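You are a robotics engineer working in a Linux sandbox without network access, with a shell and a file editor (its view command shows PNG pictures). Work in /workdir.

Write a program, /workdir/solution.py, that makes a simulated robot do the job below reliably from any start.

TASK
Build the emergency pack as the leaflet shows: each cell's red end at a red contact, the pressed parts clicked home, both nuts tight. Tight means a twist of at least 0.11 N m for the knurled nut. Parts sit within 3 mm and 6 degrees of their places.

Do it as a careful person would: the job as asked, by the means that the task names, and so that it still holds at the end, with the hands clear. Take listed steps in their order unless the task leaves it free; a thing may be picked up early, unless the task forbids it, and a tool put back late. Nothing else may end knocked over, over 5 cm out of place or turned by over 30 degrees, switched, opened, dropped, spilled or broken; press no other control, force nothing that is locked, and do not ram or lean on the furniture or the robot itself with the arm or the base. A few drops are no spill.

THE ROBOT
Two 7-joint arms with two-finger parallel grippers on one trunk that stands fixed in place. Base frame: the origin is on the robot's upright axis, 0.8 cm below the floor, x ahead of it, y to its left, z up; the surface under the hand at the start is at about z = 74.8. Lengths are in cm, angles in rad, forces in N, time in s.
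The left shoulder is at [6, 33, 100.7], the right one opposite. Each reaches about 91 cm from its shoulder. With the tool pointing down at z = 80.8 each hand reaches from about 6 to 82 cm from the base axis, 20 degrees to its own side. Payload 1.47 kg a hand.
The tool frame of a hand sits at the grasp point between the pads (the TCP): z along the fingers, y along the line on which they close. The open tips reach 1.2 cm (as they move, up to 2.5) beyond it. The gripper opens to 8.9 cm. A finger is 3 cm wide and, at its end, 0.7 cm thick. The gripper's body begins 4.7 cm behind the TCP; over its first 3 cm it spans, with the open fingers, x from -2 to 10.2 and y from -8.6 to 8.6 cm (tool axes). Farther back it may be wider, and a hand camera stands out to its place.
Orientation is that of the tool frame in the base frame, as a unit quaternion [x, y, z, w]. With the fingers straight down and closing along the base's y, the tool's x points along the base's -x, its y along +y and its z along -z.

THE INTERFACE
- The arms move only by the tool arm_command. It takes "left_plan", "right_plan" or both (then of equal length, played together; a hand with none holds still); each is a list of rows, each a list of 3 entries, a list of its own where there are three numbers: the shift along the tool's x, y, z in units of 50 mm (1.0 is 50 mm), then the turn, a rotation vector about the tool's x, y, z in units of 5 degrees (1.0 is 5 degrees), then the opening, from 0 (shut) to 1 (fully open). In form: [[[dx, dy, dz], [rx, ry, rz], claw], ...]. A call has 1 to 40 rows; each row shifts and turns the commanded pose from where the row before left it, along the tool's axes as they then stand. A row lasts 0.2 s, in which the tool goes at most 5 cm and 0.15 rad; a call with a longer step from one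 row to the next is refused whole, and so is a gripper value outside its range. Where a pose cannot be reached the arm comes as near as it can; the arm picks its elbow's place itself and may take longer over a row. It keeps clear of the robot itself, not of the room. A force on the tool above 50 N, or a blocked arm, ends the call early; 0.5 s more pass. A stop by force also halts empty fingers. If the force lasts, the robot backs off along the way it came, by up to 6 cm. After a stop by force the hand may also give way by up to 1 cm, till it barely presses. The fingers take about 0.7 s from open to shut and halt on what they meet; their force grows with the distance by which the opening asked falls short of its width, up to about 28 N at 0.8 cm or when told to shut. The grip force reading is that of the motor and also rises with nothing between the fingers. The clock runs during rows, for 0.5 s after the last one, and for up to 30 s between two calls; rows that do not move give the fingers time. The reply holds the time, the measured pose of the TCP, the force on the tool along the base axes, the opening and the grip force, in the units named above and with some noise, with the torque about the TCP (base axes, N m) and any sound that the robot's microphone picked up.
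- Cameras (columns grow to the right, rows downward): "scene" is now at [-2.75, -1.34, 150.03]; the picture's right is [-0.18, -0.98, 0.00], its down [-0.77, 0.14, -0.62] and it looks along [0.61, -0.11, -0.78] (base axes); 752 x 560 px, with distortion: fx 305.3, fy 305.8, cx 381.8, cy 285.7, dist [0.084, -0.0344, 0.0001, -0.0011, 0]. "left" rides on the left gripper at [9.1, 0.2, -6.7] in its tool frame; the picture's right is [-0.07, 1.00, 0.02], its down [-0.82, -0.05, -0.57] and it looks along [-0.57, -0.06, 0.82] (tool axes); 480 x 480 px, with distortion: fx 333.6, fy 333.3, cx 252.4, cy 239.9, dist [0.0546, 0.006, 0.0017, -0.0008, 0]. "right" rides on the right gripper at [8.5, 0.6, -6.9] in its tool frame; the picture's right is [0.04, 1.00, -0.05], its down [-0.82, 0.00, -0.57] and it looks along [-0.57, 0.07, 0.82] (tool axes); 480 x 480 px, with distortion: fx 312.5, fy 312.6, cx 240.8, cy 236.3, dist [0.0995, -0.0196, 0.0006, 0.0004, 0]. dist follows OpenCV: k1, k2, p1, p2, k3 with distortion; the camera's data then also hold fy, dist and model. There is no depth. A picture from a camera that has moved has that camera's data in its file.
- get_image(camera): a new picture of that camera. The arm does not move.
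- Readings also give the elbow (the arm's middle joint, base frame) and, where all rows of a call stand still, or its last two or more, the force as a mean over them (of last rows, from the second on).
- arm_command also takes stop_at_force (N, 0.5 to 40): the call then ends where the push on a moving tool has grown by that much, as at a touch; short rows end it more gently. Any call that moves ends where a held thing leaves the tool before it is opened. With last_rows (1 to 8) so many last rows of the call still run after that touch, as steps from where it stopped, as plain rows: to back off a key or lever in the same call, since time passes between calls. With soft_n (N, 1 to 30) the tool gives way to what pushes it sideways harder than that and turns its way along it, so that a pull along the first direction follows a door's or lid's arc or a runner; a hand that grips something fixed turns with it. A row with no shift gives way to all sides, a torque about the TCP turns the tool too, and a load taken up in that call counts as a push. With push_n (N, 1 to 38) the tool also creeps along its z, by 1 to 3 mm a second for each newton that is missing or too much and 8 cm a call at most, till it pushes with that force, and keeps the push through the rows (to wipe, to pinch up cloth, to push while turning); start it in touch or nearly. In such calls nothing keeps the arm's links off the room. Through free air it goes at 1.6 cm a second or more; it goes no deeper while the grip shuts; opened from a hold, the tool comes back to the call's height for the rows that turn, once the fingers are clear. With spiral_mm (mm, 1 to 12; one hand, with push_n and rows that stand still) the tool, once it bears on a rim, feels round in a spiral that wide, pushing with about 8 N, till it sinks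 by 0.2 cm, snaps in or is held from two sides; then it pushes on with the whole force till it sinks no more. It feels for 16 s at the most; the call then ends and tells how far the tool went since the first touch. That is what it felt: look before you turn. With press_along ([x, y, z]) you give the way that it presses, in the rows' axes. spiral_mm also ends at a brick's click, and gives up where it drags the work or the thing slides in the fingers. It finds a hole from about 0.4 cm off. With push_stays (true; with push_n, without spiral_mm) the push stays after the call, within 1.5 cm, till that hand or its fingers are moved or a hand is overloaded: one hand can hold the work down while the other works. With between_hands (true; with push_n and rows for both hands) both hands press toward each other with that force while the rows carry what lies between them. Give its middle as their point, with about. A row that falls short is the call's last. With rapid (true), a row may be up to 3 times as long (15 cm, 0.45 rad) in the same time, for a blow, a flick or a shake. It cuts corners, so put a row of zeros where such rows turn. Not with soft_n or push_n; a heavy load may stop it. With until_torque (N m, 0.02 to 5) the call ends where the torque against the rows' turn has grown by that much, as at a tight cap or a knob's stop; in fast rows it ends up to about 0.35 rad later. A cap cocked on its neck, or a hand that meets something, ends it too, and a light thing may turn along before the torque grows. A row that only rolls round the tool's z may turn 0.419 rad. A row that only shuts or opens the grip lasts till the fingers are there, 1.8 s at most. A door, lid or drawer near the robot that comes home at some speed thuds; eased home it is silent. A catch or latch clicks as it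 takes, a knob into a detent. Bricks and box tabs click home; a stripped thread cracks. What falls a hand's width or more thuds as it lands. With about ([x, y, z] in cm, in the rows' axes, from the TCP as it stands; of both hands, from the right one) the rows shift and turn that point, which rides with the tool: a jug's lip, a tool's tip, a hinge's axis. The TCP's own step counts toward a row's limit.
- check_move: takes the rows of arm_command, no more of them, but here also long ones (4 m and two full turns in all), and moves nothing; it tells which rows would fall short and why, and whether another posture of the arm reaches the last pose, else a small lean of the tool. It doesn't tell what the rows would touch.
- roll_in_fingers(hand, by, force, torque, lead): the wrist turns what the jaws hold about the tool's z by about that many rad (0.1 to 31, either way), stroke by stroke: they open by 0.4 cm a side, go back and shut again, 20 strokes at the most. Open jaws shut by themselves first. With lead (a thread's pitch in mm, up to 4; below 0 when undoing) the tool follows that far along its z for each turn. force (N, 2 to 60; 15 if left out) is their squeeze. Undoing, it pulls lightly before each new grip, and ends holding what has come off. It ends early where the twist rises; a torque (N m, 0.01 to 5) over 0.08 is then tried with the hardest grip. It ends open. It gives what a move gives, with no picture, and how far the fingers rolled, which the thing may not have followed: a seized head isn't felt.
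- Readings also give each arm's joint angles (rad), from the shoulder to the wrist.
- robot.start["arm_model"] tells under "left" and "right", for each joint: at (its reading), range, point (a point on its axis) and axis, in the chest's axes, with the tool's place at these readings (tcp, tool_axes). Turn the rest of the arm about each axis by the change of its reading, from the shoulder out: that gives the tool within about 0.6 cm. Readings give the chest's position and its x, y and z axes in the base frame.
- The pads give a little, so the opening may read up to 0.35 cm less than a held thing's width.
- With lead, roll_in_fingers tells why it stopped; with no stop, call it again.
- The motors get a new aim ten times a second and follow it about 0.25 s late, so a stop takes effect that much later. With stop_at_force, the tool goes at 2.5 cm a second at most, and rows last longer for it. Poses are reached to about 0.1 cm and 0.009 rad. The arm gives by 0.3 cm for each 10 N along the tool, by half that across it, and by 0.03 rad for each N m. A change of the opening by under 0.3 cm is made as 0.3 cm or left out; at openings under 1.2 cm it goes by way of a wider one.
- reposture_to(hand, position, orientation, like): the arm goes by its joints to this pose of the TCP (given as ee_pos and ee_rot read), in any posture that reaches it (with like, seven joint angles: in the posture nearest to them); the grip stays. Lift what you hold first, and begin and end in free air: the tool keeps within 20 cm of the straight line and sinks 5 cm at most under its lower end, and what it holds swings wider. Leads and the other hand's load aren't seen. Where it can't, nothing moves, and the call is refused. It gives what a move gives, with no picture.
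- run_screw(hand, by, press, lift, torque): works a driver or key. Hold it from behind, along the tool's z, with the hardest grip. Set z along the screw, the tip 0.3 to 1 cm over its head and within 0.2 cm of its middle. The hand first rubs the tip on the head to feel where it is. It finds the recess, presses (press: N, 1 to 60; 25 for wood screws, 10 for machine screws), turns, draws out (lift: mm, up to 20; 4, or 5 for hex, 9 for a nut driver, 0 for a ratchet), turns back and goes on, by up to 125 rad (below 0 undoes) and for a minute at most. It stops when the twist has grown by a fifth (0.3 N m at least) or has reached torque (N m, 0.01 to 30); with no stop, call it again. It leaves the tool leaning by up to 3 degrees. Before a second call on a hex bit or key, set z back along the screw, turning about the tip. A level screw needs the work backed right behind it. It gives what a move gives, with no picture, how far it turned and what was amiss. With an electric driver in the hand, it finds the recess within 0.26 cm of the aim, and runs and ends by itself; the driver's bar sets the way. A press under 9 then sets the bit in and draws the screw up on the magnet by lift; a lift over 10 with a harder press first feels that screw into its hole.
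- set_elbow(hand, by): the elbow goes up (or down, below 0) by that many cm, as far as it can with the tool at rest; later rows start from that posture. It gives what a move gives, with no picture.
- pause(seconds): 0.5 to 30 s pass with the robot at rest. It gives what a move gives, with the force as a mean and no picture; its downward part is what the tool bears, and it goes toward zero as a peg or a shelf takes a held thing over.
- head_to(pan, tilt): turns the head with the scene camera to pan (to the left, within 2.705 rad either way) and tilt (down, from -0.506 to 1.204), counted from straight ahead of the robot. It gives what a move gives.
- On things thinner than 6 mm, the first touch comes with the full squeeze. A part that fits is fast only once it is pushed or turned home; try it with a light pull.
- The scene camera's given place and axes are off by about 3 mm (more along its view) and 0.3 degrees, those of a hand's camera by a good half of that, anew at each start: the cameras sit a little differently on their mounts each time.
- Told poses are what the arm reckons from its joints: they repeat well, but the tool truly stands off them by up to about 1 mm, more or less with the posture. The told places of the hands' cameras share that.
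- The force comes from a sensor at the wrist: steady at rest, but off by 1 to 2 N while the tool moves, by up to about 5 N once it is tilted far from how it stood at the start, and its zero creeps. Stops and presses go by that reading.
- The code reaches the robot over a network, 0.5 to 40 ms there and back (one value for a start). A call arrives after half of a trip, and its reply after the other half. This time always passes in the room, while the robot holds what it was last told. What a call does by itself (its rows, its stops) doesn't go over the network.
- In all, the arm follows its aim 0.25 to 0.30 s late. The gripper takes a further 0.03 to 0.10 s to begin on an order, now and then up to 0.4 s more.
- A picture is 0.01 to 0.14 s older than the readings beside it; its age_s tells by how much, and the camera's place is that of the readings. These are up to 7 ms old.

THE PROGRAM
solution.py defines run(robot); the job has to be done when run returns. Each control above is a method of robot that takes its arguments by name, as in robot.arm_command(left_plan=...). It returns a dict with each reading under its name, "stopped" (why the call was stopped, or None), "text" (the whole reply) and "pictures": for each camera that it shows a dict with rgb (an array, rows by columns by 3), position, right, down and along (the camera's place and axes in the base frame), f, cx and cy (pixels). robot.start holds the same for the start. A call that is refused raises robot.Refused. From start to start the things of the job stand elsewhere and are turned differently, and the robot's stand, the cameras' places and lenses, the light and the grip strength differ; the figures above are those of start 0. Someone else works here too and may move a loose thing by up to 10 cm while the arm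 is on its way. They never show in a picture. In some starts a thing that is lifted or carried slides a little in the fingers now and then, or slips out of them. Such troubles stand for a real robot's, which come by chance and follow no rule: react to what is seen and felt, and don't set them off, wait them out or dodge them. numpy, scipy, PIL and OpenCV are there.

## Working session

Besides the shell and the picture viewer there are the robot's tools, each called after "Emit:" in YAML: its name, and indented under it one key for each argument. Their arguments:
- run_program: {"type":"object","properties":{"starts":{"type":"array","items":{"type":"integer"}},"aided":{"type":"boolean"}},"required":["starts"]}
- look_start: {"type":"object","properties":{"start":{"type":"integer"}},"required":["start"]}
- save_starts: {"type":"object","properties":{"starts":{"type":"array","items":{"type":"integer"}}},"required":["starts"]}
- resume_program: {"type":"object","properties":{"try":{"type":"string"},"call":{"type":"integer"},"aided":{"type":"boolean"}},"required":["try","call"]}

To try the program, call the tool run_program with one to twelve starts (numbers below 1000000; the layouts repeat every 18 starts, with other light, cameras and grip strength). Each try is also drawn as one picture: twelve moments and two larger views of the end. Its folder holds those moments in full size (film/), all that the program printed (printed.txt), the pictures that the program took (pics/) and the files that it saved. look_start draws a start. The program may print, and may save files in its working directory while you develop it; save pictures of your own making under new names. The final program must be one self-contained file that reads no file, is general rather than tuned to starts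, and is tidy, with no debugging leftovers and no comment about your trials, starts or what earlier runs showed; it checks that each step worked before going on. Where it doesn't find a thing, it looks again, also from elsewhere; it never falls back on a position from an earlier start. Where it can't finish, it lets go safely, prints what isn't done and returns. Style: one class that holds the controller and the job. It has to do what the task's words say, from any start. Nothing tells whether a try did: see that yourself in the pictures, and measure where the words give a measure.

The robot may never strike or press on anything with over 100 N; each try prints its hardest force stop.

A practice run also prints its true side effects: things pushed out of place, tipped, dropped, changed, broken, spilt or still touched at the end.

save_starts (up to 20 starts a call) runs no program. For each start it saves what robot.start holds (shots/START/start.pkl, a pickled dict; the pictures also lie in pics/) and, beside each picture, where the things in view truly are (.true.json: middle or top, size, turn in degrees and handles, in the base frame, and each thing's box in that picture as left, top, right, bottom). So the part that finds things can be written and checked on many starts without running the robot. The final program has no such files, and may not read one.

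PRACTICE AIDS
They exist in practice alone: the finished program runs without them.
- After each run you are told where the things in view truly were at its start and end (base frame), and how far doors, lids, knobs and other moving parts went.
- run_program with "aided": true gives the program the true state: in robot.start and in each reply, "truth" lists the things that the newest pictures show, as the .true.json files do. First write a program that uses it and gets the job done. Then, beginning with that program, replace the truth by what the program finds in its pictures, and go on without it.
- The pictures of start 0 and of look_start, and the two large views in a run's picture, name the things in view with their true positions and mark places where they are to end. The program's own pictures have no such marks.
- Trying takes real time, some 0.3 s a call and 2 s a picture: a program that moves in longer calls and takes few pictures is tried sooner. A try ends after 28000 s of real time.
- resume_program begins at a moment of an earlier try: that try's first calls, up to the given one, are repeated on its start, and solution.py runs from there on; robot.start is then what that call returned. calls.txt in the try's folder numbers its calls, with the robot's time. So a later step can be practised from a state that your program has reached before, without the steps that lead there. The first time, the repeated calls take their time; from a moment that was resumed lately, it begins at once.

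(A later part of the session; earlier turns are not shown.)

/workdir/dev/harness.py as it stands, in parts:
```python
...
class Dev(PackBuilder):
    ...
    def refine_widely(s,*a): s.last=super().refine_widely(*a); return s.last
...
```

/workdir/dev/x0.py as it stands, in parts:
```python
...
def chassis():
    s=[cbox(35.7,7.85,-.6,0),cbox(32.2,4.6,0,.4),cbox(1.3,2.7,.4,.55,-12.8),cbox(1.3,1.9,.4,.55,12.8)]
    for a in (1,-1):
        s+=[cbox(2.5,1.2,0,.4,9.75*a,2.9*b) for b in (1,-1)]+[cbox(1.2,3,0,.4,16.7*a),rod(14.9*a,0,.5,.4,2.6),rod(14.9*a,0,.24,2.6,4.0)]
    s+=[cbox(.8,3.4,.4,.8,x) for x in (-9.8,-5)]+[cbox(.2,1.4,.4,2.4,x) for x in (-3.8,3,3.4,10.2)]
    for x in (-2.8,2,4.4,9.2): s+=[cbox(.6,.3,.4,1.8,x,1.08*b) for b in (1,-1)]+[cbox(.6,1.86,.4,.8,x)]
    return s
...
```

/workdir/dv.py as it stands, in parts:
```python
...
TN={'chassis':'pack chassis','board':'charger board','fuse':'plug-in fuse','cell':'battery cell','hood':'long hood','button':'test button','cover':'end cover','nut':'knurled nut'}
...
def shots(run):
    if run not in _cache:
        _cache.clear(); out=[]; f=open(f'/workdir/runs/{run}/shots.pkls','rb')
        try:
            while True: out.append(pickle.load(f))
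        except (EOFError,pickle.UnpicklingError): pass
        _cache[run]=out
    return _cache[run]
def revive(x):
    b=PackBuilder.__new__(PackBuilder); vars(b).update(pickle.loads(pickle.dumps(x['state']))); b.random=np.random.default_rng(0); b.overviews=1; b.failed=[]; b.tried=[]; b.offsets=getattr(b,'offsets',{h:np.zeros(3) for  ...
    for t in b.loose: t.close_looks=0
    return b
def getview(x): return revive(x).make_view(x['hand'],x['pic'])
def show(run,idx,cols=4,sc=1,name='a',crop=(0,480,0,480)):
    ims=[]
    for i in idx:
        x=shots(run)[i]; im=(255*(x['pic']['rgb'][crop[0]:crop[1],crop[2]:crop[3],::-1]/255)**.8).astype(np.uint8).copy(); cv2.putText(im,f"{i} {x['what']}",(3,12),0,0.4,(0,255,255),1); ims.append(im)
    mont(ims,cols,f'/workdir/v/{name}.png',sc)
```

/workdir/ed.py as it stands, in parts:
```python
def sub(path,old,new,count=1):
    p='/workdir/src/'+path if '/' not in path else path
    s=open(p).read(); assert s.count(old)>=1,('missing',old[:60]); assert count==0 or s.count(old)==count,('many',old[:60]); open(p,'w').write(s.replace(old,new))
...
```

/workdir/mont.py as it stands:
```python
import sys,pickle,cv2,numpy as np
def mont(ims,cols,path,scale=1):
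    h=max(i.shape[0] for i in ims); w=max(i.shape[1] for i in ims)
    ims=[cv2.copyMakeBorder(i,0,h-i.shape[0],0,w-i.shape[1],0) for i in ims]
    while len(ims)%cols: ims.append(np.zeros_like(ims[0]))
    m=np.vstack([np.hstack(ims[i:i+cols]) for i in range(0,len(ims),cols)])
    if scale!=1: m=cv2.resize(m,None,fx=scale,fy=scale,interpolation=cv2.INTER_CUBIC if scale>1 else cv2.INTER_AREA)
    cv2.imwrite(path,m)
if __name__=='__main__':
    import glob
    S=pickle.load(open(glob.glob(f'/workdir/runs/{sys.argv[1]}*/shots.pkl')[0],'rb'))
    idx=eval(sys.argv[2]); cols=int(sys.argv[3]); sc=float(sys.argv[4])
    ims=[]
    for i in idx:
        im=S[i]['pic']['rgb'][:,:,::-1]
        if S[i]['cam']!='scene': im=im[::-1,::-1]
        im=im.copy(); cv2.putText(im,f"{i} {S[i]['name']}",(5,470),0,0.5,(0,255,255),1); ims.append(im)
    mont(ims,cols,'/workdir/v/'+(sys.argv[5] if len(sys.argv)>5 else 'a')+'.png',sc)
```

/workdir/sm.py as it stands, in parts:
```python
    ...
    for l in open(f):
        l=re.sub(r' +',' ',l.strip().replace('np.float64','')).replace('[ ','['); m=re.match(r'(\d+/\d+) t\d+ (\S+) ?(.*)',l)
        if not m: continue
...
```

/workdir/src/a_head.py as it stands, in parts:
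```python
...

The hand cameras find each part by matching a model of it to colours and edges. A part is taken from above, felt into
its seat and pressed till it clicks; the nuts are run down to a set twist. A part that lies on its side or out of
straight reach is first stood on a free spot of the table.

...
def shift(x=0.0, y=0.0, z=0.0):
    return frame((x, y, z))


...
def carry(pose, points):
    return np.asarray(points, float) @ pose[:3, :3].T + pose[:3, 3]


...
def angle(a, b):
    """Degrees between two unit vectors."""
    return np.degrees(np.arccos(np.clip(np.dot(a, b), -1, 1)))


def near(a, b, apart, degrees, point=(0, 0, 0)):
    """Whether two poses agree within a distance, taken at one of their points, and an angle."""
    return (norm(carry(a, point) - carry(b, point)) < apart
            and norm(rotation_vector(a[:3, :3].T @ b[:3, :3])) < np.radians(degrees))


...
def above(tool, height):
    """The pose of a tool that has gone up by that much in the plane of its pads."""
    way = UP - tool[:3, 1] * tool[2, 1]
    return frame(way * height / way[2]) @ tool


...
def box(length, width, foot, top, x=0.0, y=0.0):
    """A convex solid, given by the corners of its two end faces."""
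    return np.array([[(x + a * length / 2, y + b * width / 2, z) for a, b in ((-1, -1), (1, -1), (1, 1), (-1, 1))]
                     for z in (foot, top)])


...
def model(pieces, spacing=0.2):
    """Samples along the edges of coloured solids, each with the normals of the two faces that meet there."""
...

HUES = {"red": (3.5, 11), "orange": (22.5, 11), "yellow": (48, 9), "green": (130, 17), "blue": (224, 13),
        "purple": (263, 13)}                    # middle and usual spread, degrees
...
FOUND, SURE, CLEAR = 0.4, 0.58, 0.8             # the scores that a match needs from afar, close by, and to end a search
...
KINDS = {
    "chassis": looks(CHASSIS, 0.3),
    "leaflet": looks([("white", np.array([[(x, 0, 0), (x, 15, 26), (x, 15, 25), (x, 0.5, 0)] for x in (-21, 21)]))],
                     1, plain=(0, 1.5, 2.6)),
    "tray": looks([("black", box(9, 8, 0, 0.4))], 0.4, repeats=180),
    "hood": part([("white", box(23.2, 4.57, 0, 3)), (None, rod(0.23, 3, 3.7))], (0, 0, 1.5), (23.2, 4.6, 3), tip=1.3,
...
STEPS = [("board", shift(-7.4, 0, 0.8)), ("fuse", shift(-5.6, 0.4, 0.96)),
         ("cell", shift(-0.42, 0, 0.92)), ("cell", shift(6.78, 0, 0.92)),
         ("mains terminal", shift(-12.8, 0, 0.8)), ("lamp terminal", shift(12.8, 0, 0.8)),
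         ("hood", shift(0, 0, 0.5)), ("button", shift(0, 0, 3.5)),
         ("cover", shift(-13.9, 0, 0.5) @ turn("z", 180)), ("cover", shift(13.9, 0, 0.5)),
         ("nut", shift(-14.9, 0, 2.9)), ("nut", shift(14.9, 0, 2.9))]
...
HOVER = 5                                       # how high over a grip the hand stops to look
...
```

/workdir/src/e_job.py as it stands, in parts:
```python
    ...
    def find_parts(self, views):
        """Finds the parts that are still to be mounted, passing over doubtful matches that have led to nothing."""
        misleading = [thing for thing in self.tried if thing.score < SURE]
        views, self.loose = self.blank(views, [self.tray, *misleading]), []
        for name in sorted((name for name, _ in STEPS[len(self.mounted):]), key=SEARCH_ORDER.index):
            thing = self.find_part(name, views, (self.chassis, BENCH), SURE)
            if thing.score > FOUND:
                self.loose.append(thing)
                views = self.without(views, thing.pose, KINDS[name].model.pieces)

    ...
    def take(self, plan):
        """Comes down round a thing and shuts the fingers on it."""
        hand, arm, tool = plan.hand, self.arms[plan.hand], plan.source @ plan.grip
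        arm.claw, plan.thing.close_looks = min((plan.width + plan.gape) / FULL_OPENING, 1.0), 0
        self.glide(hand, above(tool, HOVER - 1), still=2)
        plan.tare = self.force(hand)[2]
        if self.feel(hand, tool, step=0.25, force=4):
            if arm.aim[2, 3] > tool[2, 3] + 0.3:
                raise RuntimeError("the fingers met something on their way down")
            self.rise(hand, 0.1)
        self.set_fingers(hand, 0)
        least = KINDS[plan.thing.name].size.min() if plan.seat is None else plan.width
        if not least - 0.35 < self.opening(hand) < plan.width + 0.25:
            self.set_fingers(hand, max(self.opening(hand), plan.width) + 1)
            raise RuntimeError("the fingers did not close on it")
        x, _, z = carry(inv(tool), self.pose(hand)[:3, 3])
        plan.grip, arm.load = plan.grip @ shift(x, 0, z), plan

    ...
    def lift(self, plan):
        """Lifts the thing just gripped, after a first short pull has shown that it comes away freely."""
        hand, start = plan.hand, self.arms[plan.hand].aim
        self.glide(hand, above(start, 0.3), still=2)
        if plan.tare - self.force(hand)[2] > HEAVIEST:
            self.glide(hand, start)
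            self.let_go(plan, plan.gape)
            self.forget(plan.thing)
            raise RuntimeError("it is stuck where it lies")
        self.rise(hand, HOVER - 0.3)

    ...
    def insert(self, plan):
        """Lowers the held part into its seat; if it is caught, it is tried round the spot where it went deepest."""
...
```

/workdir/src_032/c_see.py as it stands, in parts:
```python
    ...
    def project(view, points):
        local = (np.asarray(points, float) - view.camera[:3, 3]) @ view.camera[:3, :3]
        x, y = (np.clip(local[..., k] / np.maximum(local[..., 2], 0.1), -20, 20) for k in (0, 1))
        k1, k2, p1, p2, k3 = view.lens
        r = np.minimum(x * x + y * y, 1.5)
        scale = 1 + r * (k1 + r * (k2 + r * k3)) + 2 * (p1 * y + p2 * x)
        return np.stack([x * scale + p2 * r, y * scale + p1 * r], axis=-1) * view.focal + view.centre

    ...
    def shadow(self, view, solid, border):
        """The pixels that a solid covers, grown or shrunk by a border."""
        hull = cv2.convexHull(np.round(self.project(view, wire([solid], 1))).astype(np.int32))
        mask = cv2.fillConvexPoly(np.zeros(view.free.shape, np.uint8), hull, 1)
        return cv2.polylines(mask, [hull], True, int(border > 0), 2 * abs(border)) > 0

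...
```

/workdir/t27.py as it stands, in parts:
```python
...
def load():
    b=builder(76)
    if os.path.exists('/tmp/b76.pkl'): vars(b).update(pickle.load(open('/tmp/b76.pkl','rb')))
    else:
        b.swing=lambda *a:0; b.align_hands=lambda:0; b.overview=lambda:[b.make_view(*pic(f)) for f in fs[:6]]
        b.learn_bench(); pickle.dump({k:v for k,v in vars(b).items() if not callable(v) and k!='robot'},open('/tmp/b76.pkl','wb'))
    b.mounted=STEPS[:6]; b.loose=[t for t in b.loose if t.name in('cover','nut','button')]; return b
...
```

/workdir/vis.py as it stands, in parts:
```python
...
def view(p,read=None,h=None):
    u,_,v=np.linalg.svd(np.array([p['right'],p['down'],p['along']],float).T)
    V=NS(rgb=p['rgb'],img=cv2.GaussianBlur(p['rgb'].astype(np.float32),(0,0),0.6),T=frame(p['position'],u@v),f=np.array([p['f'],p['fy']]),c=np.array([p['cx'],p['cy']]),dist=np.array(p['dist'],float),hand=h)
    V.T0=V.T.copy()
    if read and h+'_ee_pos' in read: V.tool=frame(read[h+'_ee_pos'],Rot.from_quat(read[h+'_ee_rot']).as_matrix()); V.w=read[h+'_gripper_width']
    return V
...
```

```bash
cd /workdir && cat > t35.py <<'EOF'
from dv import *
import os
out={}
for run in [r for r in sorted(os.listdir('runs')) if r[:3] in sys.argv[1:]]:
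    for x in shots(run):
        if not x['what'].startswith('insitu'): continue
        k=len(x['state']['mounted']); name,seat=STEPS[k]; K=KINDS[name]; shape=K.model; T=x['state']['chassis']@seat@shift(z=K.proud); mid=carry(T,(shape.points.max(0)+shape.points.min(0))/2)
        d=min([norm(t['centre']-mid) for t in x['truth'] if t['name']==TN.get(name,name)],default=9); st='in' if d<.3 else 'near' if d<2.5 else 'out'
        b=revive(x); view=getview(x); pose,s=b.refine_widely(shape,T,[view],(.3,.3,.03,.1,.1,4))
        inside = view.colours[b.shadow(view, carry(pose, shape.pieces[0][1]), -1) & view.free]
        fill = inside[:, np.unique(shape.channel[shape.few])].max(1).sum() / (100 * len(inside) + 1)
        if near(pose,T,.3,6): out.setdefault((name,st),[]).append((int(s*100),int(fill*100)))
for k in sorted(out): print(k,out[k])
o={}
for i in (0,1):
    for k,v in pickle.load(open(f'/tmp/t34_{i}.pkl','rb')).items(): o.setdefault(k,[]).extend(v)
for k in sorted(o):
    if k[1] in('out','near'): print('old',k,sorted(o[k])[-4:])
EOF
OMP_NUM_THREADS=1 python3 t35.py 033; awk '/ 754\/129|^754\//{f=1} /^863\//{f=0} f' runs/033_start44/log.txt | sed 's/np.float64//g; s/  */ /g' | grep -v "^[a-z]" | cut -c1-200 | head -22; python3 -c "
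from dv import *
show('033_start5',[29,214,50,55],cols=4,sc=1)"
```

```text
('board', 'in') [(83, 86), (87, 85), (87, 84), (88, 85), (89, 83), (87, 86)]
('button', 'in') [(88, 99), (82, 99), (88, 93), (90, 99), (89, 97), (89, 99)]
('cell', 'in') [(83, 97), (91, 93), (74, 97), (74, 94), (89, 92), (73, 96), (73, 98), (90, 91), (86, 92), (78, 93), (85, 96)]
('cell', 'near') [(55, 98), (55, 98)]
('cell', 'out') [(26, 3), (34, 8)]
('cover', 'in') [(93, 97), (64, 79), (67, 78), (88, 92), (93, 97), (51, 79), (62, 81), (95, 97), (53, 79), (53, 79), (84, 96), (92, 97), (55, 77)]
('cover', 'out') [(39, 0)]
('fuse', 'in') [(86, 96), (89, 97), (95, 94), (93, 82), (96, 91), (94, 39), (94, 40)]
('hood', 'in') [(92, 99), (91, 95), (88, 98), (90, 98), (93, 95)]
('hood', 'out') [(49, 47), (26, 94), (43, 61), (47, 58), (52, 53)]
('lamp terminal', 'in') [(88, 80), (79, 89), (86, 84), (88, 84), (77, 89)]
('lamp terminal', 'out') [(40, 46)]
('mains terminal', 'in') [(89, 95), (93, 92), (78, 91), (84, 87), (73, 91)]
('mains terminal', 'near') [(37, 61), (51, 85)]
('nut', 'in') [(95, 92), (91, 96), (91, 88), (89, 99), (92, 86), (91, 86), (91, 93), (88, 89), (86, 96), (92, 86)]
('nut', 'out') [(16, 15)]
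old ('board', 'near') [(36, 53), (39, 75), (40, 69), (46, 45)]
old ('board', 'out') [(25, 1), (35, 0), (36, 0)]
old ('button', 'out') [(18, 0), (22, 0)]
old ('cell', 'near') [(39, 71)]
old ('cell', 'out') [(30, 6), (31, 7), (34, 3), (38, 4)]
old ('cover', 'out') [(20, 49), (45, 0)]
old ('fuse', 'out') [(28, 0), (30, 0), (48, 0)]
old ('hood', 'near') [(36, 93), (81, 99)]
old ('hood', 'out') [(53, 38), (54, 42), (63, 42), (64, 39)]
old ('lamp terminal', 'out') [(46, 48), (48, 54), (51, 65), (55, 69)]
old ('mains terminal', 'out') [(47, 59)]
old ('nut', 'out') [(16, 8), (18, 6), (24, 21), (27, 4)]
754/129 t1176 insitu hood False (-0.35,-0.27,-0.01 yaw -0.3 tilt 0.0) sup 0.52 err [36.91 -5.16 6.66] tyaw -176.0 ttilt 93
777/135 t1203 parts hood0.83[28. 0.] cover0.94[ 65. -41.] cover0.87[ 52. -19.] butto0.92[ 77. -11.] nut0.92[ 70. -29.] nut0.94[ 74. -15.]
783/137 t1235 inspect hood left (27.21,3.41,78.02 yaw 3.0 tilt 92.7) d 3.1 sc [0.65] err [ 0.38 -0.19 5.94] tyaw -179.0 ttilt 91
790/139 t1268 inspect hood left (33.61,3.41,80.41 yaw 1.1 tilt 88.9) d 6.8 sc [0.7] err [ 6.83 -0.43 6.16] tyaw -179.0 ttilt 92
797/141 t1296 inspect hood left (36.05,3.28,83.51 yaw -178.6 tilt 85.3) d 3.9 sc [0.83] err [ 9.3 -0.46 6.55] tyaw -179.0 ttilt 92
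802/143 t1310 inspect hood left (36.05,3.28,83.51 yaw -178.6 tilt 85.3) d 0.0 sc [-0.87] err [ 9.3 -0.46 6.65] tyaw -179.0 ttilt 92
805/143 t1328 take left move [180. 10. 0.17 0. ] roll 0 to (43.39,1.06,77.14 yaw -90.0 tilt 90.0) gape 1.8 w 3.08/3.70 g 27.4 off [-0.03 0. -0.08] [ 2.65 -0.92 0.36 -1.4 ]
806/143 t1330 weight hood 0.8
807/143 t1331 RELAY left [-0.71 0. 0.71] -8.0
817/143 t1347 both 0.0 [ 0.1 0. -0.2] [-1.6 -0.9 0.1]
821/143 t1354 TROUBLE hood the other hand did not get hold of it
830/143 t1369 touch 1.60 above aim [-0.1 -0.3 0. ]
837/145 t1376 inspect hood left (46.91,-9.98,77.14 yaw -89.5 tilt 90.0) d 11.6 sc [0.94] err [0.12 0.01 0.05] tyaw -90.0 ttilt 90
844/147 t1385 inspect hood left (46.88,-9.97,77.16 yaw -89.4 tilt 89.9) d 0.0 sc [0.97] err [0.1 0.01 0.05] tyaw -90.0 ttilt 90
847/147 t1392 take left move [180. 10. 0.17 0. ] roll 0 to (49.73,-2.98,77.14 yaw -120.0 tilt 90.0) gape 1.8 w 2.95/3.70 g 27.2 off [ 0.02 -0. 0.05] [ 1.78 0.15 0.63 -0.83]
848/147 t1393 weight hood 0.8
849/147 t1395 RELAY left [ 0.71 0. -0.71] -8.0
858/147 t1410 both 4.63 [-0.7 -0.5 -0.7] [-0.4 -0.2 0.4]
862/147 t1417 RELAYED 4.63
873/147 t1436 touch 0.60 above aim [-0.3 0.1 -0.4]
880/149 t1443 inspect hood right (45.25,0.96,74.85 yaw 120.0 tilt 0.1) d 0.1 sc [0.92] err [-0.05 -0.04 0.03] tyaw -60.0 ttilt 0
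883/149 t1451 take right mount gape 1.8 w 4.60/4.60 g 27.4 off [-0.02 0. 0.13] [ 2.04 -0.24 0.68 -1.21]
```

View /workdir/v/a.png

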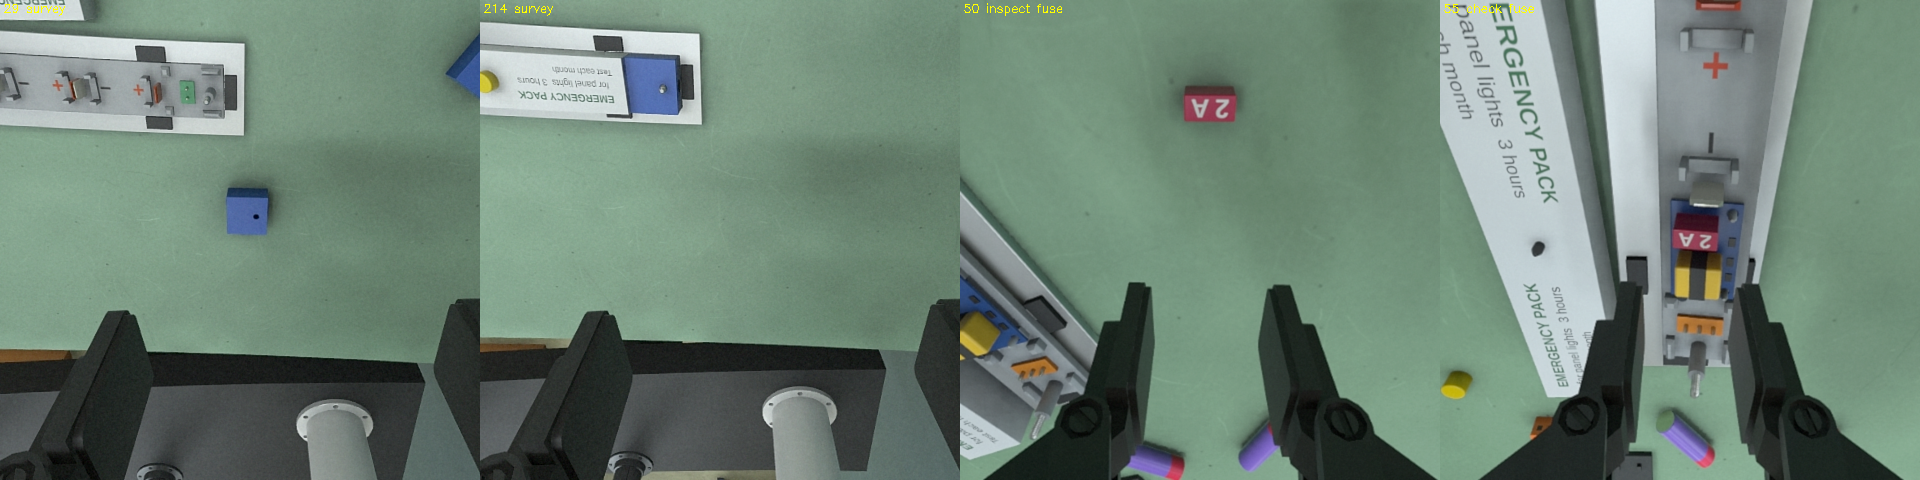

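```bash
cd /workdir && cat > t36.py <<'EOF'
from dv import *
import os
def chroma(rgb): return (rgb @ np.array([1, -0.5 + 0.866j, -0.5 - 0.866j])) / rgb.max(-1)
seen={}
for run in sorted(os.listdir('runs')):
    if run[:3]<'017' or not os.path.exists(f'runs/{run}/shots.pkls'): continue
    st=int(run.split('start')[1])
    if st in seen: continue
    for x in shots(run):
        if x['what']=='check fuse':
            b=revive(x); V=getview(x); T=b.chassis@STEPS[1][1]; im=V.image*b.arms[x['hand']].gains+2
            c=chroma(im[b.shadow(V,carry(T,KINDS['fuse'].model.pieces[0][1]),-2)&V.free]); c=c[abs(c)>.3]
            w=chroma(im[b.shadow(V,carry(b.chassis,box(10,1,-.01,0,0,3.1)),-1)&V.free]).mean()
            seen[st]=(round(np.median(np.degrees(np.angle(c)))),round(np.degrees(np.angle(w))),round(100*abs(w))); break
print(sorted([(v,k) for k,v in seen.items()]))
EOF
OMP_NUM_THREADS=1 python3 t36.py
```

```text
[((-12, -102, 8), 25), ((-11, -143, 7), 67), ((-10, -83, 6), 40), ((-10, 13, 4), 52), ((-9, 117, 5), 10), ((-8, -168, 9), 11), ((-8, -95, 12), 53), ((-8, -35, 1), 6), ((-8, 146, 2), 8), ((-7, -148, 8), 36), ((-7, -124, 7), 21), ((-7, -67, 9), 59), ((-7, 66, 1), 20), ((-7, 71, 7), 45), ((-7, 167, 3), 23), ((-6, -142, 10), 55), ((-6, -121, 13), 57), ((-6, -100, 5), 64), ((-6, -86, 7), 70), ((-6, 140, 4), 5), ((-5, -146, 3), 56), ((-5, -55, 3), 68), ((-5, 112, 4), 13), ((-4, -97, 12), 54), ((-3, -151, 9), 72), ((-3, -118, 9), 61), ((-2, -54, 3), 2), ((-2, -13, 8), 51), ((-2, 78, 10), 15), ((-2, 95, 2), 0), ((-1, -108, 8), 69), ((-1, 23, 6), 60), ((-1, 160, 6), 46), ((0, -21, 15), 19), ((0, 93, 8), 34), ((2, -19, 6), 49), ((3, -87, 9), 39), ((3, 13, 6), 47), ((4, -156, 6), 42), ((4, 12, 5), 41), ((5, -26, 8), 1), ((5, 21, 6), 50), ((5, 78, 6), 35), ((6, -89, 7),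 44), ((6, 22, 8), 4), ((6, 151, 4), 16), ((7, -88, 9), 12), ((8, -165, 7), 3), ((8, -161, 7), 30), ((8, 144, 5), 62), ((9, 10, 2), 58), ((11, -142, 3), 65)]
```

```bash
cd /workdir && cat > /tmp/a.py <<'EOF'
import sys; sys.path.insert(0,'/workdir')
from dv import *
def chroma(rgb): return (rgb @ np.array([1, -0.5 + 0.866j, -0.5 - 0.866j])) / rgb.max(-1)
ims=[]
for run,i in (('033_start5',28),('033_start5',41),('033_start5',55),('033_start5',50)):
    x=shots(run)[i]; b=revive(x); V=getview(x); T=b.chassis@STEPS[1][1]
    if i==50: T=[t for t in b.loose if t.name=='fuse'][0].pose
    im=V.image*b.arms[x['hand']].gains+2
    c=chroma(im[b.shadow(V,carry(T,KINDS['fuse'].model.pieces[0][1]),-2)&V.free]); print(x['what'],x['hand'],b.arms[x['hand']].gains,np.percentile(np.degrees(np.angle(c)),[10,30,50,70,90]),np.percentile(abs(c),[10,50,90]))
    u=b.project(V,T[:3,3]).astype(int); sl=np.s_[max(u[1]-60,0):max(u[1]-60,0)+120,u[0]-60:u[0]+60]
    ims+=[np.clip(im[sl][...,::-1],0,255).astype(np.uint8),np.repeat((V.colours[sl][...,:1]*2.5).astype(np.uint8),3,2)]
mont(ims,8,'/workdir/v/a.png',1.6)
for run in ('028_start5','032_start5'):
    x=[x for x in shots(run) if x['what']=='check fuse'][0]; print(run,x['hand'],[a.gains for a in x['state']['arms'].values()])
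EOF
python3 /tmp/a.py
```

```text
insitu fuse left [1.07 1.01 1.07] [-31.02 -24.44 -20.49 -15.43 -14.09] [0.18 0.57 0.65]
insitu fuse left [1.07 1.01 1.07] [-34.98 -24.17 -20.61 -15.67 -14.16] [0.18 0.56 0.63]
check fuse left [1.07 1.01 1.07] [-120.48  -24.96  -19.92  -16.15  -14.15] [0.17 0.57 0.67]
inspect fuse left [1.07 1.01 1.07] [-30.77 -14.66 -13.79 -12.96 136.55] [0.11 0.4  0.62]
028_start5 right [array([1.08, 1.01, 1.07], dtype=float32), array([1.08, 1.08, 1.08], dtype=float32)]
032_start5 left [array([1.07, 1.01, 1.07], dtype=float32), array([1.09, 1.08, 1.08], dtype=float32)]
```

View /workdir/v/a.png

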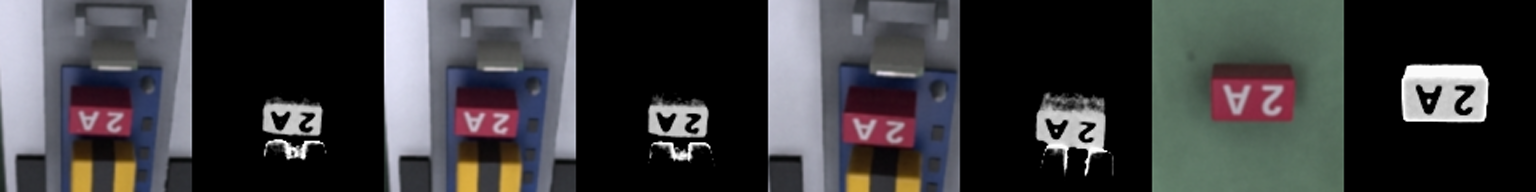

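```bash
cd /workdir && cat > /tmp/e2.py <<'EOF'
import sys; sys.path.insert(0,'/workdir')
from ed import *
sub('a_head.py','"red": (3.5, 11)','"red": (1, 12.5)')
sub('a_head.py','''The hand cameras find each part by matching a model of it to colours and edges. A part is taken from above, felt into
its seat and pressed till it clicks; the nuts are run down to a set twist. A part that lies on its side or out of
straight reach is first stood on a free spot of the table.''','''The hand cameras find each part by matching a model of it to colours and edges. A part is taken from above, felt
into its seat and pressed till it clicks; the nuts are run down to a set twist. A part that lies on its side or out
of straight reach is first stood on a free spot of the table.''')
sub('e_job.py','''            if thing.score > FOUND:
                self.loose.append(thing)''','''            middle = KINDS[name].model.middle
            twice = any(other.name == name and norm(carry(other.pose - thing.pose, middle)) < 1 for other in self.loose)
            if thing.score > FOUND and not twice:
                self.loose.append(thing)''')
sub('e_job.py','above(tool, HOVER - 1), still=2','above(tool, HOVER - 1), still=3')
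sub('e_job.py','above(start, 0.3), still=2','above(start, 0.3), still=3')
EOF
python3 /tmp/e2.py; ./mk.sh; awk 'length>120{print FILENAME": "FNR}' solution.py; cat t1b.py | head -30; python3 -m pyflakes solution.py 2>&1 | head; cp -r src src_034; cp solution.py dev/final_034.py
```

```text
1514 solution.py
# survey replay against the layout tables; also the score of a second (false) match of each kind
from t2 import *
import os
W={}
def lay(s):
    f=f'/tmp/lay{s}.pkl'
    if not os.path.exists(f): pickle.dump([(t.name,carry(t.pose,KINDS[t.name].model.middle)[:2]) for t in world(s).loose],open(f,'wb'))
    return pickle.load(open(f,'rb'))
def survey(run):
    S=shots(run); b=revive(S[min(10,len(S)-1)]); views=[]
    for x in S[:6]: b.readings=x['state']['readings']; views.append(b.make_view(x['hand'],x['pic']))
    return b,views
if __name__=='__main__':
  for run in sys.argv[1:]:
    b,views=survey(run); t0=time.time(); L=lay(int(run.split('start')[1])%18)
    c=b.find("chassis", views, (np.eye(4), ((40, 85), (-35, 35))), ROUGH_TABLE_HEIGHT, doubt=1)
    b.find_parts(views); out=[]
    for th in b.loose:
        e=min([norm(p-carry(th.pose,KINDS[th.name].model.middle)[:2]) for n,p in L if n==th.name],default=-1)
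        if e>.9 or th.score<.66: out.append(f"{th.name[:4]} sc{th.score:.2f} e{e:.1f} t{angle(th.pose[:3,2],UP):.0f}")
    false=[]
    for n in SEARCH_ORDER:
        V=b.blank(views,[b.tray]+[t for t in b.loose if SEARCH_ORDER.index(t.name)<=SEARCH_ORDER.index(n)]); f=b.find(n,V,(b.chassis,BENCH),b.table)
        m=min([t.merit for t in b.loose if t.name==n],default=0)
        if f.score>.5 or m-f.merit<.2: false.append(f"{n[:4]}{f.score:.2f}/{m-f.merit:.2f}@{min(L,key=lambda l:norm(l[1]-f.pose[:2,3]))[0][:4] if min(norm(l[1]-f.pose[:2,3]) for l in L)<3 else carry(inv(b.chassis),f.pose[:3,3])[:2].round()}")
    print(run,len(b.loose),'ch %.2f %.1f'%(c.score,norm((c.pose-b.chassis)[:3])),*out,'|',*false,flush=True)
python3.13: No module named pyflakes
```

```bash
cd /workdir && export OMP_NUM_THREADS=1; (timeout 560 python3 t1b.py 020_start19 020_start51 023_start63 023_start52 > /tmp/o1 2>&1 &  timeout 560 python3 t1b.py 033_start1 020_start25 033_start5 024_start65 > /tmp/o2 2>&1; wait); cat /tmp/o1 /tmp/o2
```

```text
020_start19 12 ch 0.84 0.1 hood sc0.65 e0.2 t162 cove sc0.74 e1.5 t90 | main0.56/0.59@fuse
020_start51 12 ch 0.84 0.0 | main0.56/0.75@fuse nut0.54/0.60@[-19.  34.]
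023_start63 12 ch 0.85 0.2 | main0.61/0.69@fuse
023_start52 12 ch 0.88 0.1 | nut0.57/0.47@[-33.  -8.]
033_start1 12 ch 0.86 0.1 | main0.59/0.67@fuse
020_start25 12 ch 0.78 0.1 |
033_start5 12 ch 0.87 0.1 | nut0.57/0.52@[-24.  23.]
024_start65 12 ch 0.85 0.1 | main0.59/0.62@fuse
```

Emit:
run_program:
  starts: [88,89,90,91,92,93,94,95,96,97,98,99]

```text
start 88: the program ran to its end; ended at 1157 s after 573 calls; force stops 0; side effects: none; picture: runs/034_start88/film.png
truly, at the start (base frame, cm): end cover middle [46.0, -17.3, 74.4], turned 49.0 degrees; end cover middle [67.8, -20.1, 74.4], turned -90.0 degrees; charger board middle [73.3, 18.2, 74.0], turned -107.0 degrees; plug-in fuse middle [65.5, -14.6, 73.7], turned 6.0 degrees; battery cell middle [52.7, 52.0, 74.1], turned 96.0 degrees; battery cell middle [67.0, 53.8, 74.1], turned -6.0 degrees; mains terminal middle [75.7, -22.5, 73.9], turned 44.0 degrees; lamp terminal middle [76.4, -1.4, 73.9], turned 60.0 degrees; long hood middle [38.4, 33.0, 75.0], turned -146.0 degrees; test button middle [69.0, 27.8, 73.8], turned 167.0 degrees; knurled nut middle [77.1, 6.1, 74.3], turned -79.0 degrees; knurled nut middle [47.3, -0.6, 74.3], turned -77.0 degrees; pack chassis middle [59.9, 9.2, 75.8], turned -85.0 degrees
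truly, at the end (base frame, cm): end cover middle [58.5, 23.0, 75.5], turned 96.0 degrees; end cover middle [61.2, -4.7, 75.5], turned -85.0 degrees; long hood middle [59.9, 9.2, 76.1], turned -85.0 degrees; test button middle [59.9, 9.2, 77.9], turned 144.0 degrees; knurled nut middle [58.5, 24.0, 77.8], turned -25.0 degrees; knurled nut middle [61.2, -5.7, 77.8], turned -115.0 degrees
The pack is built.

start 89: the program ran to its end; ended at 1255 s after 644 calls; force stops 0; side effects: none; picture: runs/034_start89/film.png
truly, at the start (base frame, cm): end cover middle [47.5, -31.8, 74.9], turned 59.0 degrees; end cover middle [70.4, -29.6, 74.9], turned 112.0 degrees; charger board middle [42.5, 7.7, 74.5], turned -148.0 degrees; plug-in fuse middle [43.3, 15.6, 74.2], turned 2.0 degrees; battery cell middle [49.8, 44.5, 74.5], turned -125.0 degrees; battery cell middle [68.1, 41.2, 74.9], turned -76.0 degrees; mains terminal middle [52.7, -27.6, 74.4], turned 123.0 degrees; lamp terminal middle [53.0, 33.3, 74.4], turned -96.0 degrees; long hood middle [74.3, 14.7, 75.5], turned -78.0 degrees; test button middle [45.5, -1.2, 74.3], turned 57.0 degrees; knurled nut middle [78.0, -8.5, 74.8], turned 25.0 degrees; knurled nut middle [80.2, -28.6, 74.8], turned -53.0 degrees; pack chassis middle [63.5, 0.7, 76.3], turned -83.0 degrees
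truly, at the end (base frame, cm): end cover middle [65.1, -13.1, 76.0], turned -83.0 degrees; end cover middle [61.8, 14.5, 76.0], turned 97.0 degrees; long hood middle [63.5, 0.7, 76.6], turned -83.0 degrees; test button middle [63.5, 0.7, 78.4], turned 43.0 degrees; knurled nut middle [61.7, 15.5, 78.3], turned 34.0 degrees; knurled nut middle [65.2, -14.1, 78.3], turned -23.0 degrees
The pack is built.

start 90: the program ran to its end; ended at 1120 s after 578 calls; force stops 0; side effects: none; picture: runs/034_start90/film.png
truly, at the start (base frame, cm): end cover middle [36.6, -40.0, 74.4], turned 171.0 degrees; end cover middle [49.8, 28.3, 74.4], turned -6.0 degrees; charger board middle [48.9, -27.2, 74.0], turned -105.0 degrees; plug-in fuse middle [64.1, -24.9, 73.7], turned 14.0 degrees; battery cell middle [64.0, 28.4, 74.6], turned 6.0 degrees; battery cell middle [75.6, 28.3, 74.0], turned 1.0 degrees; mains terminal middle [51.6, 17.6, 73.9], turned -76.0 degrees; lamp terminal middle [49.6, -6.0, 73.9], turned -167.0 degrees; long hood middle [70.7, 3.3, 75.0], turned 83.0 degrees; test button middle [57.7, -44.7, 73.8], turned -125.0 degrees; knurled nut middle [75.0, -37.0, 74.3], turned -26.0 degrees; knurled nut middle [49.1, -13.7, 74.3], turned 131.0 degrees; pack chassis middle [58.8, -6.9, 75.8], turned -91.0 degrees; leaflet middle [90.4, -4.7, 86.4], turned -96.0 degrees
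truly, at the end (base frame, cm): end cover middle [58.6, -20.9, 75.5], turned -94.0 degrees; end cover middle [59.0, 7.0, 75.5], turned 89.0 degrees; long hood middle [58.8, -6.9, 76.1], turned 89.0 degrees; test button middle [58.8, -6.9, 77.9], turned -98.0 degrees; knurled nut middle [58.6, -21.8, 77.8], turned -81.0 degrees; knurled nut middle [59.0, 8.0, 77.8], turned 116.0 degrees
cell: it is not where it was seen
The pack is built.

start 91: the program ran to its end; ended at 1263 s after 642 calls; force stops 0; side effects: none; picture: runs/034_start91/film.png
truly, at the start (base frame, cm): end cover middle [57.5, -24.3, 76.1], turned 59.0 degrees; end cover middle [69.1, -32.7, 76.1], turned 102.0 degrees; charger board middle [59.6, 31.1, 75.7], turned 153.0 degrees; plug-in fuse middle [65.9, 28.1, 75.4], turned -124.0 degrees; battery cell middle [69.2, 38.8, 76.3], turned -67.0 degrees; battery cell middle [90.7, 31.2, 75.8], turned 33.0 degrees; mains terminal middle [75.4, -13.9, 75.6], turned -123.0 degrees; lamp terminal middle [75.7, -5.0, 75.6], turned 99.0 degrees; long hood middle [73.7, 12.4, 76.7], turned -94.0 degrees; test button middle [52.4, 3.0, 75.5], turned 132.0 degrees; knurled nut middle [35.6, -14.4, 76.0], turned -132.0 degrees; knurled nut middle [72.3, -21.3, 76.0], turned -176.0 degrees; polish bottle middle [49.3, 90.1, 79.4], turned -95.0 degrees; dusting brush middle [67.2, 82.0, 79.4], turned -95.0 degrees; spray pump middle [72.3, 88.0, 80.7], turned -95.0 degrees
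truly, at the end (base frame, cm): end cover middle [64.0, 17.9, 77.2], turned 85.0 degrees; end cover middle [61.6, -9.9, 77.2], turned -94.0 degrees; long hood middle [62.8, 4.0, 77.9], turned -95.0 degrees; test button middle [62.8, 4.0, 79.6], turned 132.0 degrees; knurled nut middle [64.1, 18.9, 79.5], turned -72.0 degrees; knurled nut middle [61.5, -10.8, 79.5], turned 166.0 degrees
fuse: it slipped out of the fingers
The pack is built.

start 92: the program ran to its end; ended at 1308 s after 683 calls; force stops 0; side effects: none; picture: runs/034_start92/film.png
truly, at the start (base frame, cm): end cover middle [45.8, -31.8, 75.7], turned 88.0 degrees; end cover middle [50.6, -8.8, 75.7], turned 122.0 degrees; charger board middle [45.3, 33.3, 75.3], turned 166.0 degrees; plug-in fuse middle [73.3, 26.1, 75.0], turned -128.0 degrees; battery cell middle [68.7, 33.3, 75.4], turned 68.0 degrees; battery cell middle [75.2, 34.4, 75.4], turned -112.0 degrees; mains terminal middle [88.2, 36.7, 75.2], turned -34.0 degrees; lamp terminal middle [72.6, -8.6, 75.2], turned 21.0 degrees; long hood middle [70.9, 8.3, 76.3], turned -78.0 degrees; test button middle [46.6, 5.0, 75.1], turned 120.0 degrees; knurled nut middle [52.3, 12.6, 75.6], turned -38.0 degrees; knurled nut middle [66.2, -13.7, 75.6], turned -26.0 degrees; pack chassis middle [61.4, 9.7, 77.1], turned -91.0 degrees
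truly, at the end (base frame, cm): end cover middle [61.3, -4.2, 76.8], turned -91.0 degrees; end cover middle [61.5, 23.6, 76.8], turned 90.0 degrees; long hood middle [61.4, 9.7, 77.4], turned -91.0 degrees; test button middle [61.4, 9.7, 79.2], turned 144.0 degrees; knurled nut middle [61.5, 24.6, 79.1], turned -24.0 degrees; knurled nut middle [61.2, -5.2, 79.1], turned -37.0 degrees
cell: it slipped out of the fingers
lamp terminal: it slid in the fingers
hood: it slid in the fingers
hood: it slipped out of the fingers
The pack is built.

start 93: the program ran to its end; ended at 1329 s after 692 calls; force stops 0; side effects: none; picture: runs/034_start93/film.png
truly, at the start (base frame, cm): end cover middle [57.7, -9.6, 74.9], turned 48.0 degrees; end cover middle [54.6, 7.8, 74.9], turned 87.0 degrees; charger board middle [82.6, 31.9, 74.5], turned -89.0 degrees; plug-in fuse middle [71.9, 36.3, 74.2], turned -152.0 degrees; battery cell middle [66.7, 34.0, 74.5], turned -176.0 degrees; battery cell middle [88.2, 41.0, 74.5], turned 49.0 degrees; mains terminal middle [70.8, -24.2, 74.4], turned -28.0 degrees; lamp terminal middle [66.0, 54.9, 74.4], turned -44.0 degrees; long hood middle [56.3, 26.5, 75.5], turned -82.0 degrees; test button middle [68.4, -12.7, 74.3], turned -26.0 degrees; knurled nut middle [79.9, 7.4, 74.8], turned 90.0 degrees; knurled nut middle [74.5, -14.5, 74.8], turned 107.0 degrees; pack chassis middle [67.3, 11.7, 76.3], turned -84.0 degrees
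truly, at the end (base frame, cm): end cover middle [68.6, -2.1, 76.0], turned -84.0 degrees; end cover middle [66.0, 25.6, 76.0], turned 95.0 degrees; long hood middle [67.3, 11.8, 76.6], turned -85.0 degrees; test button middle [67.3, 11.8, 78.4], turned 28.0 degrees; knurled nut middle [65.9, 26.6, 78.3], turned 71.0 degrees; knurled nut middle [68.7, -3.1, 78.3], turned 107.0 degrees
The pack is built.

start 94: the program ran to its end; ended at 1195 s after 591 calls; force stops 0; side effects: none; picture: runs/034_start94/film.png
truly, at the start (base frame, cm): end cover middle [46.2, 4.3, 75.2], turned -88.0 degrees; end cover middle [66.6, 21.6, 75.2], turned 35.0 degrees; charger board middle [60.8, 33.4, 75.1], turned 167.0 degrees; plug-in fuse middle [47.7, 16.7, 74.5], turned -76.0 degrees; battery cell middle [68.1, -31.8, 74.9], turned 132.0 degrees; battery cell middle [74.0, 46.6, 74.9], turned 172.0 degrees; mains terminal middle [75.1, -16.7, 74.8], turned 43.0 degrees; lamp terminal middle [66.6, -13.9, 74.8], turned 35.0 degrees; long hood middle [75.2, 1.8, 75.9], turned 95.0 degrees; test button middle [73.8, 18.2, 74.6], turned 148.0 degrees; knurled nut middle [47.9, -18.1, 75.1], turned 70.0 degrees; knurled nut middle [64.8, -26.5, 75.1], turned -110.0 degrees; pack chassis middle [60.7, -1.7, 76.6], turned -90.0 degrees
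truly, at the end (base frame, cm): end cover middle [60.8, -15.6, 76.3], turned -89.0 degrees; end cover middle [60.6, 12.2, 76.3], turned 90.0 degrees; long hood middle [60.7, -1.7, 77.0], turned 90.0 degrees; test button middle [60.7, -1.7, 78.7], turned 108.0 degrees; knurled nut middle [60.6, 13.2, 78.6], turned 91.0 degrees; knurled nut middle [60.8, -16.6, 78.6], turned -102.0 degrees
fuse: the fingers did not close on it
The pack is built.

start 95: the program ran to its end; ended at 1469 s after 791 calls; force stops 0; side effects: none; picture: runs/034_start95/film.png
truly, at the start (base frame, cm): end cover middle [48.4, -21.6, 76.1], turned -95.0 degrees; end cover middle [61.1, -43.3, 76.1], turned -126.0 degrees; charger board middle [46.9, 16.3, 75.8], turned 136.0 degrees; plug-in fuse middle [66.9, -31.6, 75.4], turned 36.0 degrees; battery cell middle [54.4, 24.7, 75.8], turned -142.0 degrees; battery cell middle [64.2, 22.4, 75.8], turned 118.0 degrees; mains terminal middle [74.8, 20.4, 75.7], turned 84.0 degrees; lamp terminal middle [82.0, -32.9, 75.7], turned -63.0 degrees; long hood middle [69.7, 1.2, 76.8], turned -92.0 degrees; test button middle [80.0, 14.2, 75.5], turned -79.0 degrees; knurled nut middle [75.1, -13.1, 76.0], turned 59.0 degrees; knurled nut middle [71.7, -27.7, 76.0], turned -6.0 degrees; pack chassis middle [62.2, -4.4, 77.5], turned -95.0 degrees
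truly, at the end (base frame, cm): end cover middle [63.4, 9.5, 77.2], turned 85.0 degrees; end cover middle [61.0, -18.2, 77.2], turned -95.0 degrees; long hood middle [62.2, -4.3, 77.9], turned -95.0 degrees; test button middle [62.2, -4.3, 79.7], turned -98.0 degrees; knurled nut middle [63.5, 10.5, 79.5], turned 65.0 degrees; knurled nut middle [60.8, -19.2, 79.5], turned -48.0 degrees
board: it slid in the fingers
cell: it slipped out of the fingers
cell: it slipped out of the fingers
cover: it slipped out of the fingers
The pack is built.

start 96: the program ran to its end; ended at 1538 s after 839 calls; force stops 0; side effects: none; picture: runs/034_start96/film.png
truly, at the start (base frame, cm): end cover middle [52.0, -8.8, 76.0], turned 78.0 degrees; end cover middle [74.7, -3.9, 76.0], turned 171.0 degrees; charger board middle [46.4, 23.2, 75.7], turned 29.0 degrees; plug-in fuse middle [60.8, 52.6, 75.3], turned -97.0 degrees; battery cell middle [67.5, 31.0, 75.7], turned -57.0 degrees; mains terminal middle [85.1, 39.8, 75.6], turned -75.0 degrees; lamp terminal middle [47.2, -0.7, 75.6], turned -89.0 degrees; long hood middle [75.6, 14.3, 76.7], turned -86.0 degrees; test button middle [48.5, -26.8, 75.4], turned 48.0 degrees; knurled nut middle [71.2, -17.8, 75.9], turned -174.0 degrees; knurled nut middle [73.0, -24.1, 75.9], turned 45.0 degrees; pack chassis middle [63.3, 4.9, 77.4], turned -87.0 degrees
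truly, at the end (base frame, cm): end cover middle [64.1, -9.0, 77.1], turned -87.0 degrees; end cover middle [62.5, 18.8, 77.1], turned 93.0 degrees; long hood middle [63.3, 4.9, 77.8], turned -87.0 degrees; test button middle [63.3, 4.9, 79.5], turned 7.0 degrees; knurled nut middle [62.4, 19.8, 79.4], turned -138.0 degrees; knurled nut middle [64.1, -10.0, 79.4], turned 70.0 degrees
board: it slid in the fingers
mains terminal: it slipped out of the fingers
mains terminal: there is no clear way for the arm
mains terminal: it slipped out of the fingers
mains terminal: it slid in the fingers
hood: it slipped out of the fingers
cover: it slipped out of the fingers
The pack is built.

start 97: the program ran to its end; ended at 1205 s after 630 calls; force stops 0; side effects: none; picture: runs/034_start97/film.png
truly, at the start (base frame, cm): end cover middle [56.3, 33.6, 74.5], turned -51.0 degrees; end cover middle [62.8, -36.3, 74.5], turned -118.0 degrees; charger board middle [73.2, -29.6, 74.2], turned 33.0 degrees; plug-in fuse middle [42.2, -31.0, 73.8], turned -62.0 degrees; battery cell middle [53.2, 20.6, 74.2], turned 46.0 degrees; battery cell middle [68.5, 32.9, 74.7], turned 92.0 degrees; mains terminal middle [73.6, -17.8, 74.1], turned -1.0 degrees; lamp terminal middle [43.1, 16.9, 74.1], turned 117.0 degrees; long hood middle [70.4, 9.0, 75.2], turned 93.0 degrees; test button middle [43.9, -15.5, 73.9], turned 167.0 degrees; knurled nut middle [69.5, 24.2, 74.4], turned -125.0 degrees; knurled nut middle [71.4, -9.6, 74.4], turned 55.0 degrees; pack chassis middle [60.6, -2.0, 75.9], turned -88.0 degrees
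truly, at the end (base frame, cm): end cover middle [59.9, 11.9, 75.6], turned 93.0 degrees; end cover middle [61.3, -16.0, 75.6], turned -90.0 degrees; long hood middle [60.6, -2.0, 76.3], turned 93.0 degrees; test button middle [60.6, -2.0, 78.1], turned -155.0 degrees; knurled nut middle [59.9, 12.8, 77.9], turned -145.0 degrees; knurled nut middle [61.3, -16.9, 77.9], turned 24.0 degrees
lamp terminal: the fingers did not close on it
cover: it slipped out of the fingers
The pack is built.

start 98: the program ran to its end; ended at 1250 s after 648 calls; force stops 0; side effects: none; picture: runs/034_start98/film.png
truly, at the start (base frame, cm): end cover middle [51.5, -19.0, 75.3], turned -68.0 degrees; end cover middle [65.1, -41.5, 75.3], turned -48.0 degrees; charger board middle [52.0, 12.8, 75.0], turned 120.0 degrees; plug-in fuse middle [70.4, 38.0, 74.6], turned 86.0 degrees; battery cell middle [64.6, 26.4, 75.0], turned -72.0 degrees; battery cell middle [84.6, 30.0, 75.0], turned -80.0 degrees; mains terminal middle [55.9, 31.5, 74.9], turned 92.0 degrees; lamp terminal middle [67.9, -32.6, 74.9], turned -176.0 degrees; long hood middle [73.8, 7.2, 76.0], turned -81.0 degrees; test button middle [76.5, -10.9, 74.7], turned -101.0 degrees; knurled nut middle [73.9, -14.8, 75.2], turned 123.0 degrees; knurled nut middle [69.9, -29.1, 75.2], turned 36.0 degrees; pack chassis middle [64.2, -2.7, 76.7], turned -92.0 degrees
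truly, at the end (base frame, cm): end cover middle [64.7, 11.2, 76.4], turned 88.0 degrees; end cover middle [63.6, -16.6, 76.4], turned -92.0 degrees; long hood middle [64.1, -2.7, 77.1], turned -92.0 degrees; test button middle [64.1, -2.7, 78.8], turned -150.0 degrees; knurled nut middle [64.7, 12.2, 78.7], turned 147.0 degrees; knurled nut middle [63.6, -17.6, 78.7], turned 19.0 degrees
The pack is built.

start 99: the program ran to its end; ended at 1327 s after 679 calls; force stops 0; side effects: none; picture: runs/034_start99/film.png
truly, at the start (base frame, cm): end cover middle [76.6, -26.6, 75.2], turned -83.0 degrees; end cover middle [48.4, 28.6, 75.2], turned 77.0 degrees; charger board middle [48.0, 0.8, 74.9], turned 145.0 degrees; plug-in fuse middle [77.7, -9.5, 74.5], turned 51.0 degrees; battery cell middle [48.9, 38.7, 74.9], turned 153.0 degrees; battery cell middle [70.4, 58.8, 75.0], turned -172.0 degrees; mains terminal middle [69.2, -11.6, 74.8], turned -29.0 degrees; lamp terminal middle [78.0, 16.4, 74.8], turned 68.0 degrees; long hood middle [47.6, 9.5, 75.9], turned 38.0 degrees; test button middle [53.7, 33.0, 74.6], turned -81.0 degrees; knurled nut middle [55.5, -22.1, 75.1], turned -163.0 degrees; knurled nut middle [69.4, -21.8, 75.1], turned -179.0 degrees; pack chassis middle [64.2, 10.5, 76.6], turned -90.0 degrees
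truly, at the end (base frame, cm): end cover middle [64.3, -3.5, 76.3], turned -94.0 degrees; end cover middle [64.1, 24.3, 76.3], turned 90.0 degrees; long hood middle [64.1, 10.5, 77.0], turned 90.0 degrees; test button middle [64.1, 10.5, 78.8], turned -123.0 degrees; knurled nut middle [64.2, -4.4, 78.6], turned 171.0 degrees; knurled nut middle [64.1, 25.4, 78.6], turned -152.0 degrees
cell: it slid in the fingers
hood: it slid in the fingers
hood: it slid in the fingers
The pack is built.
```

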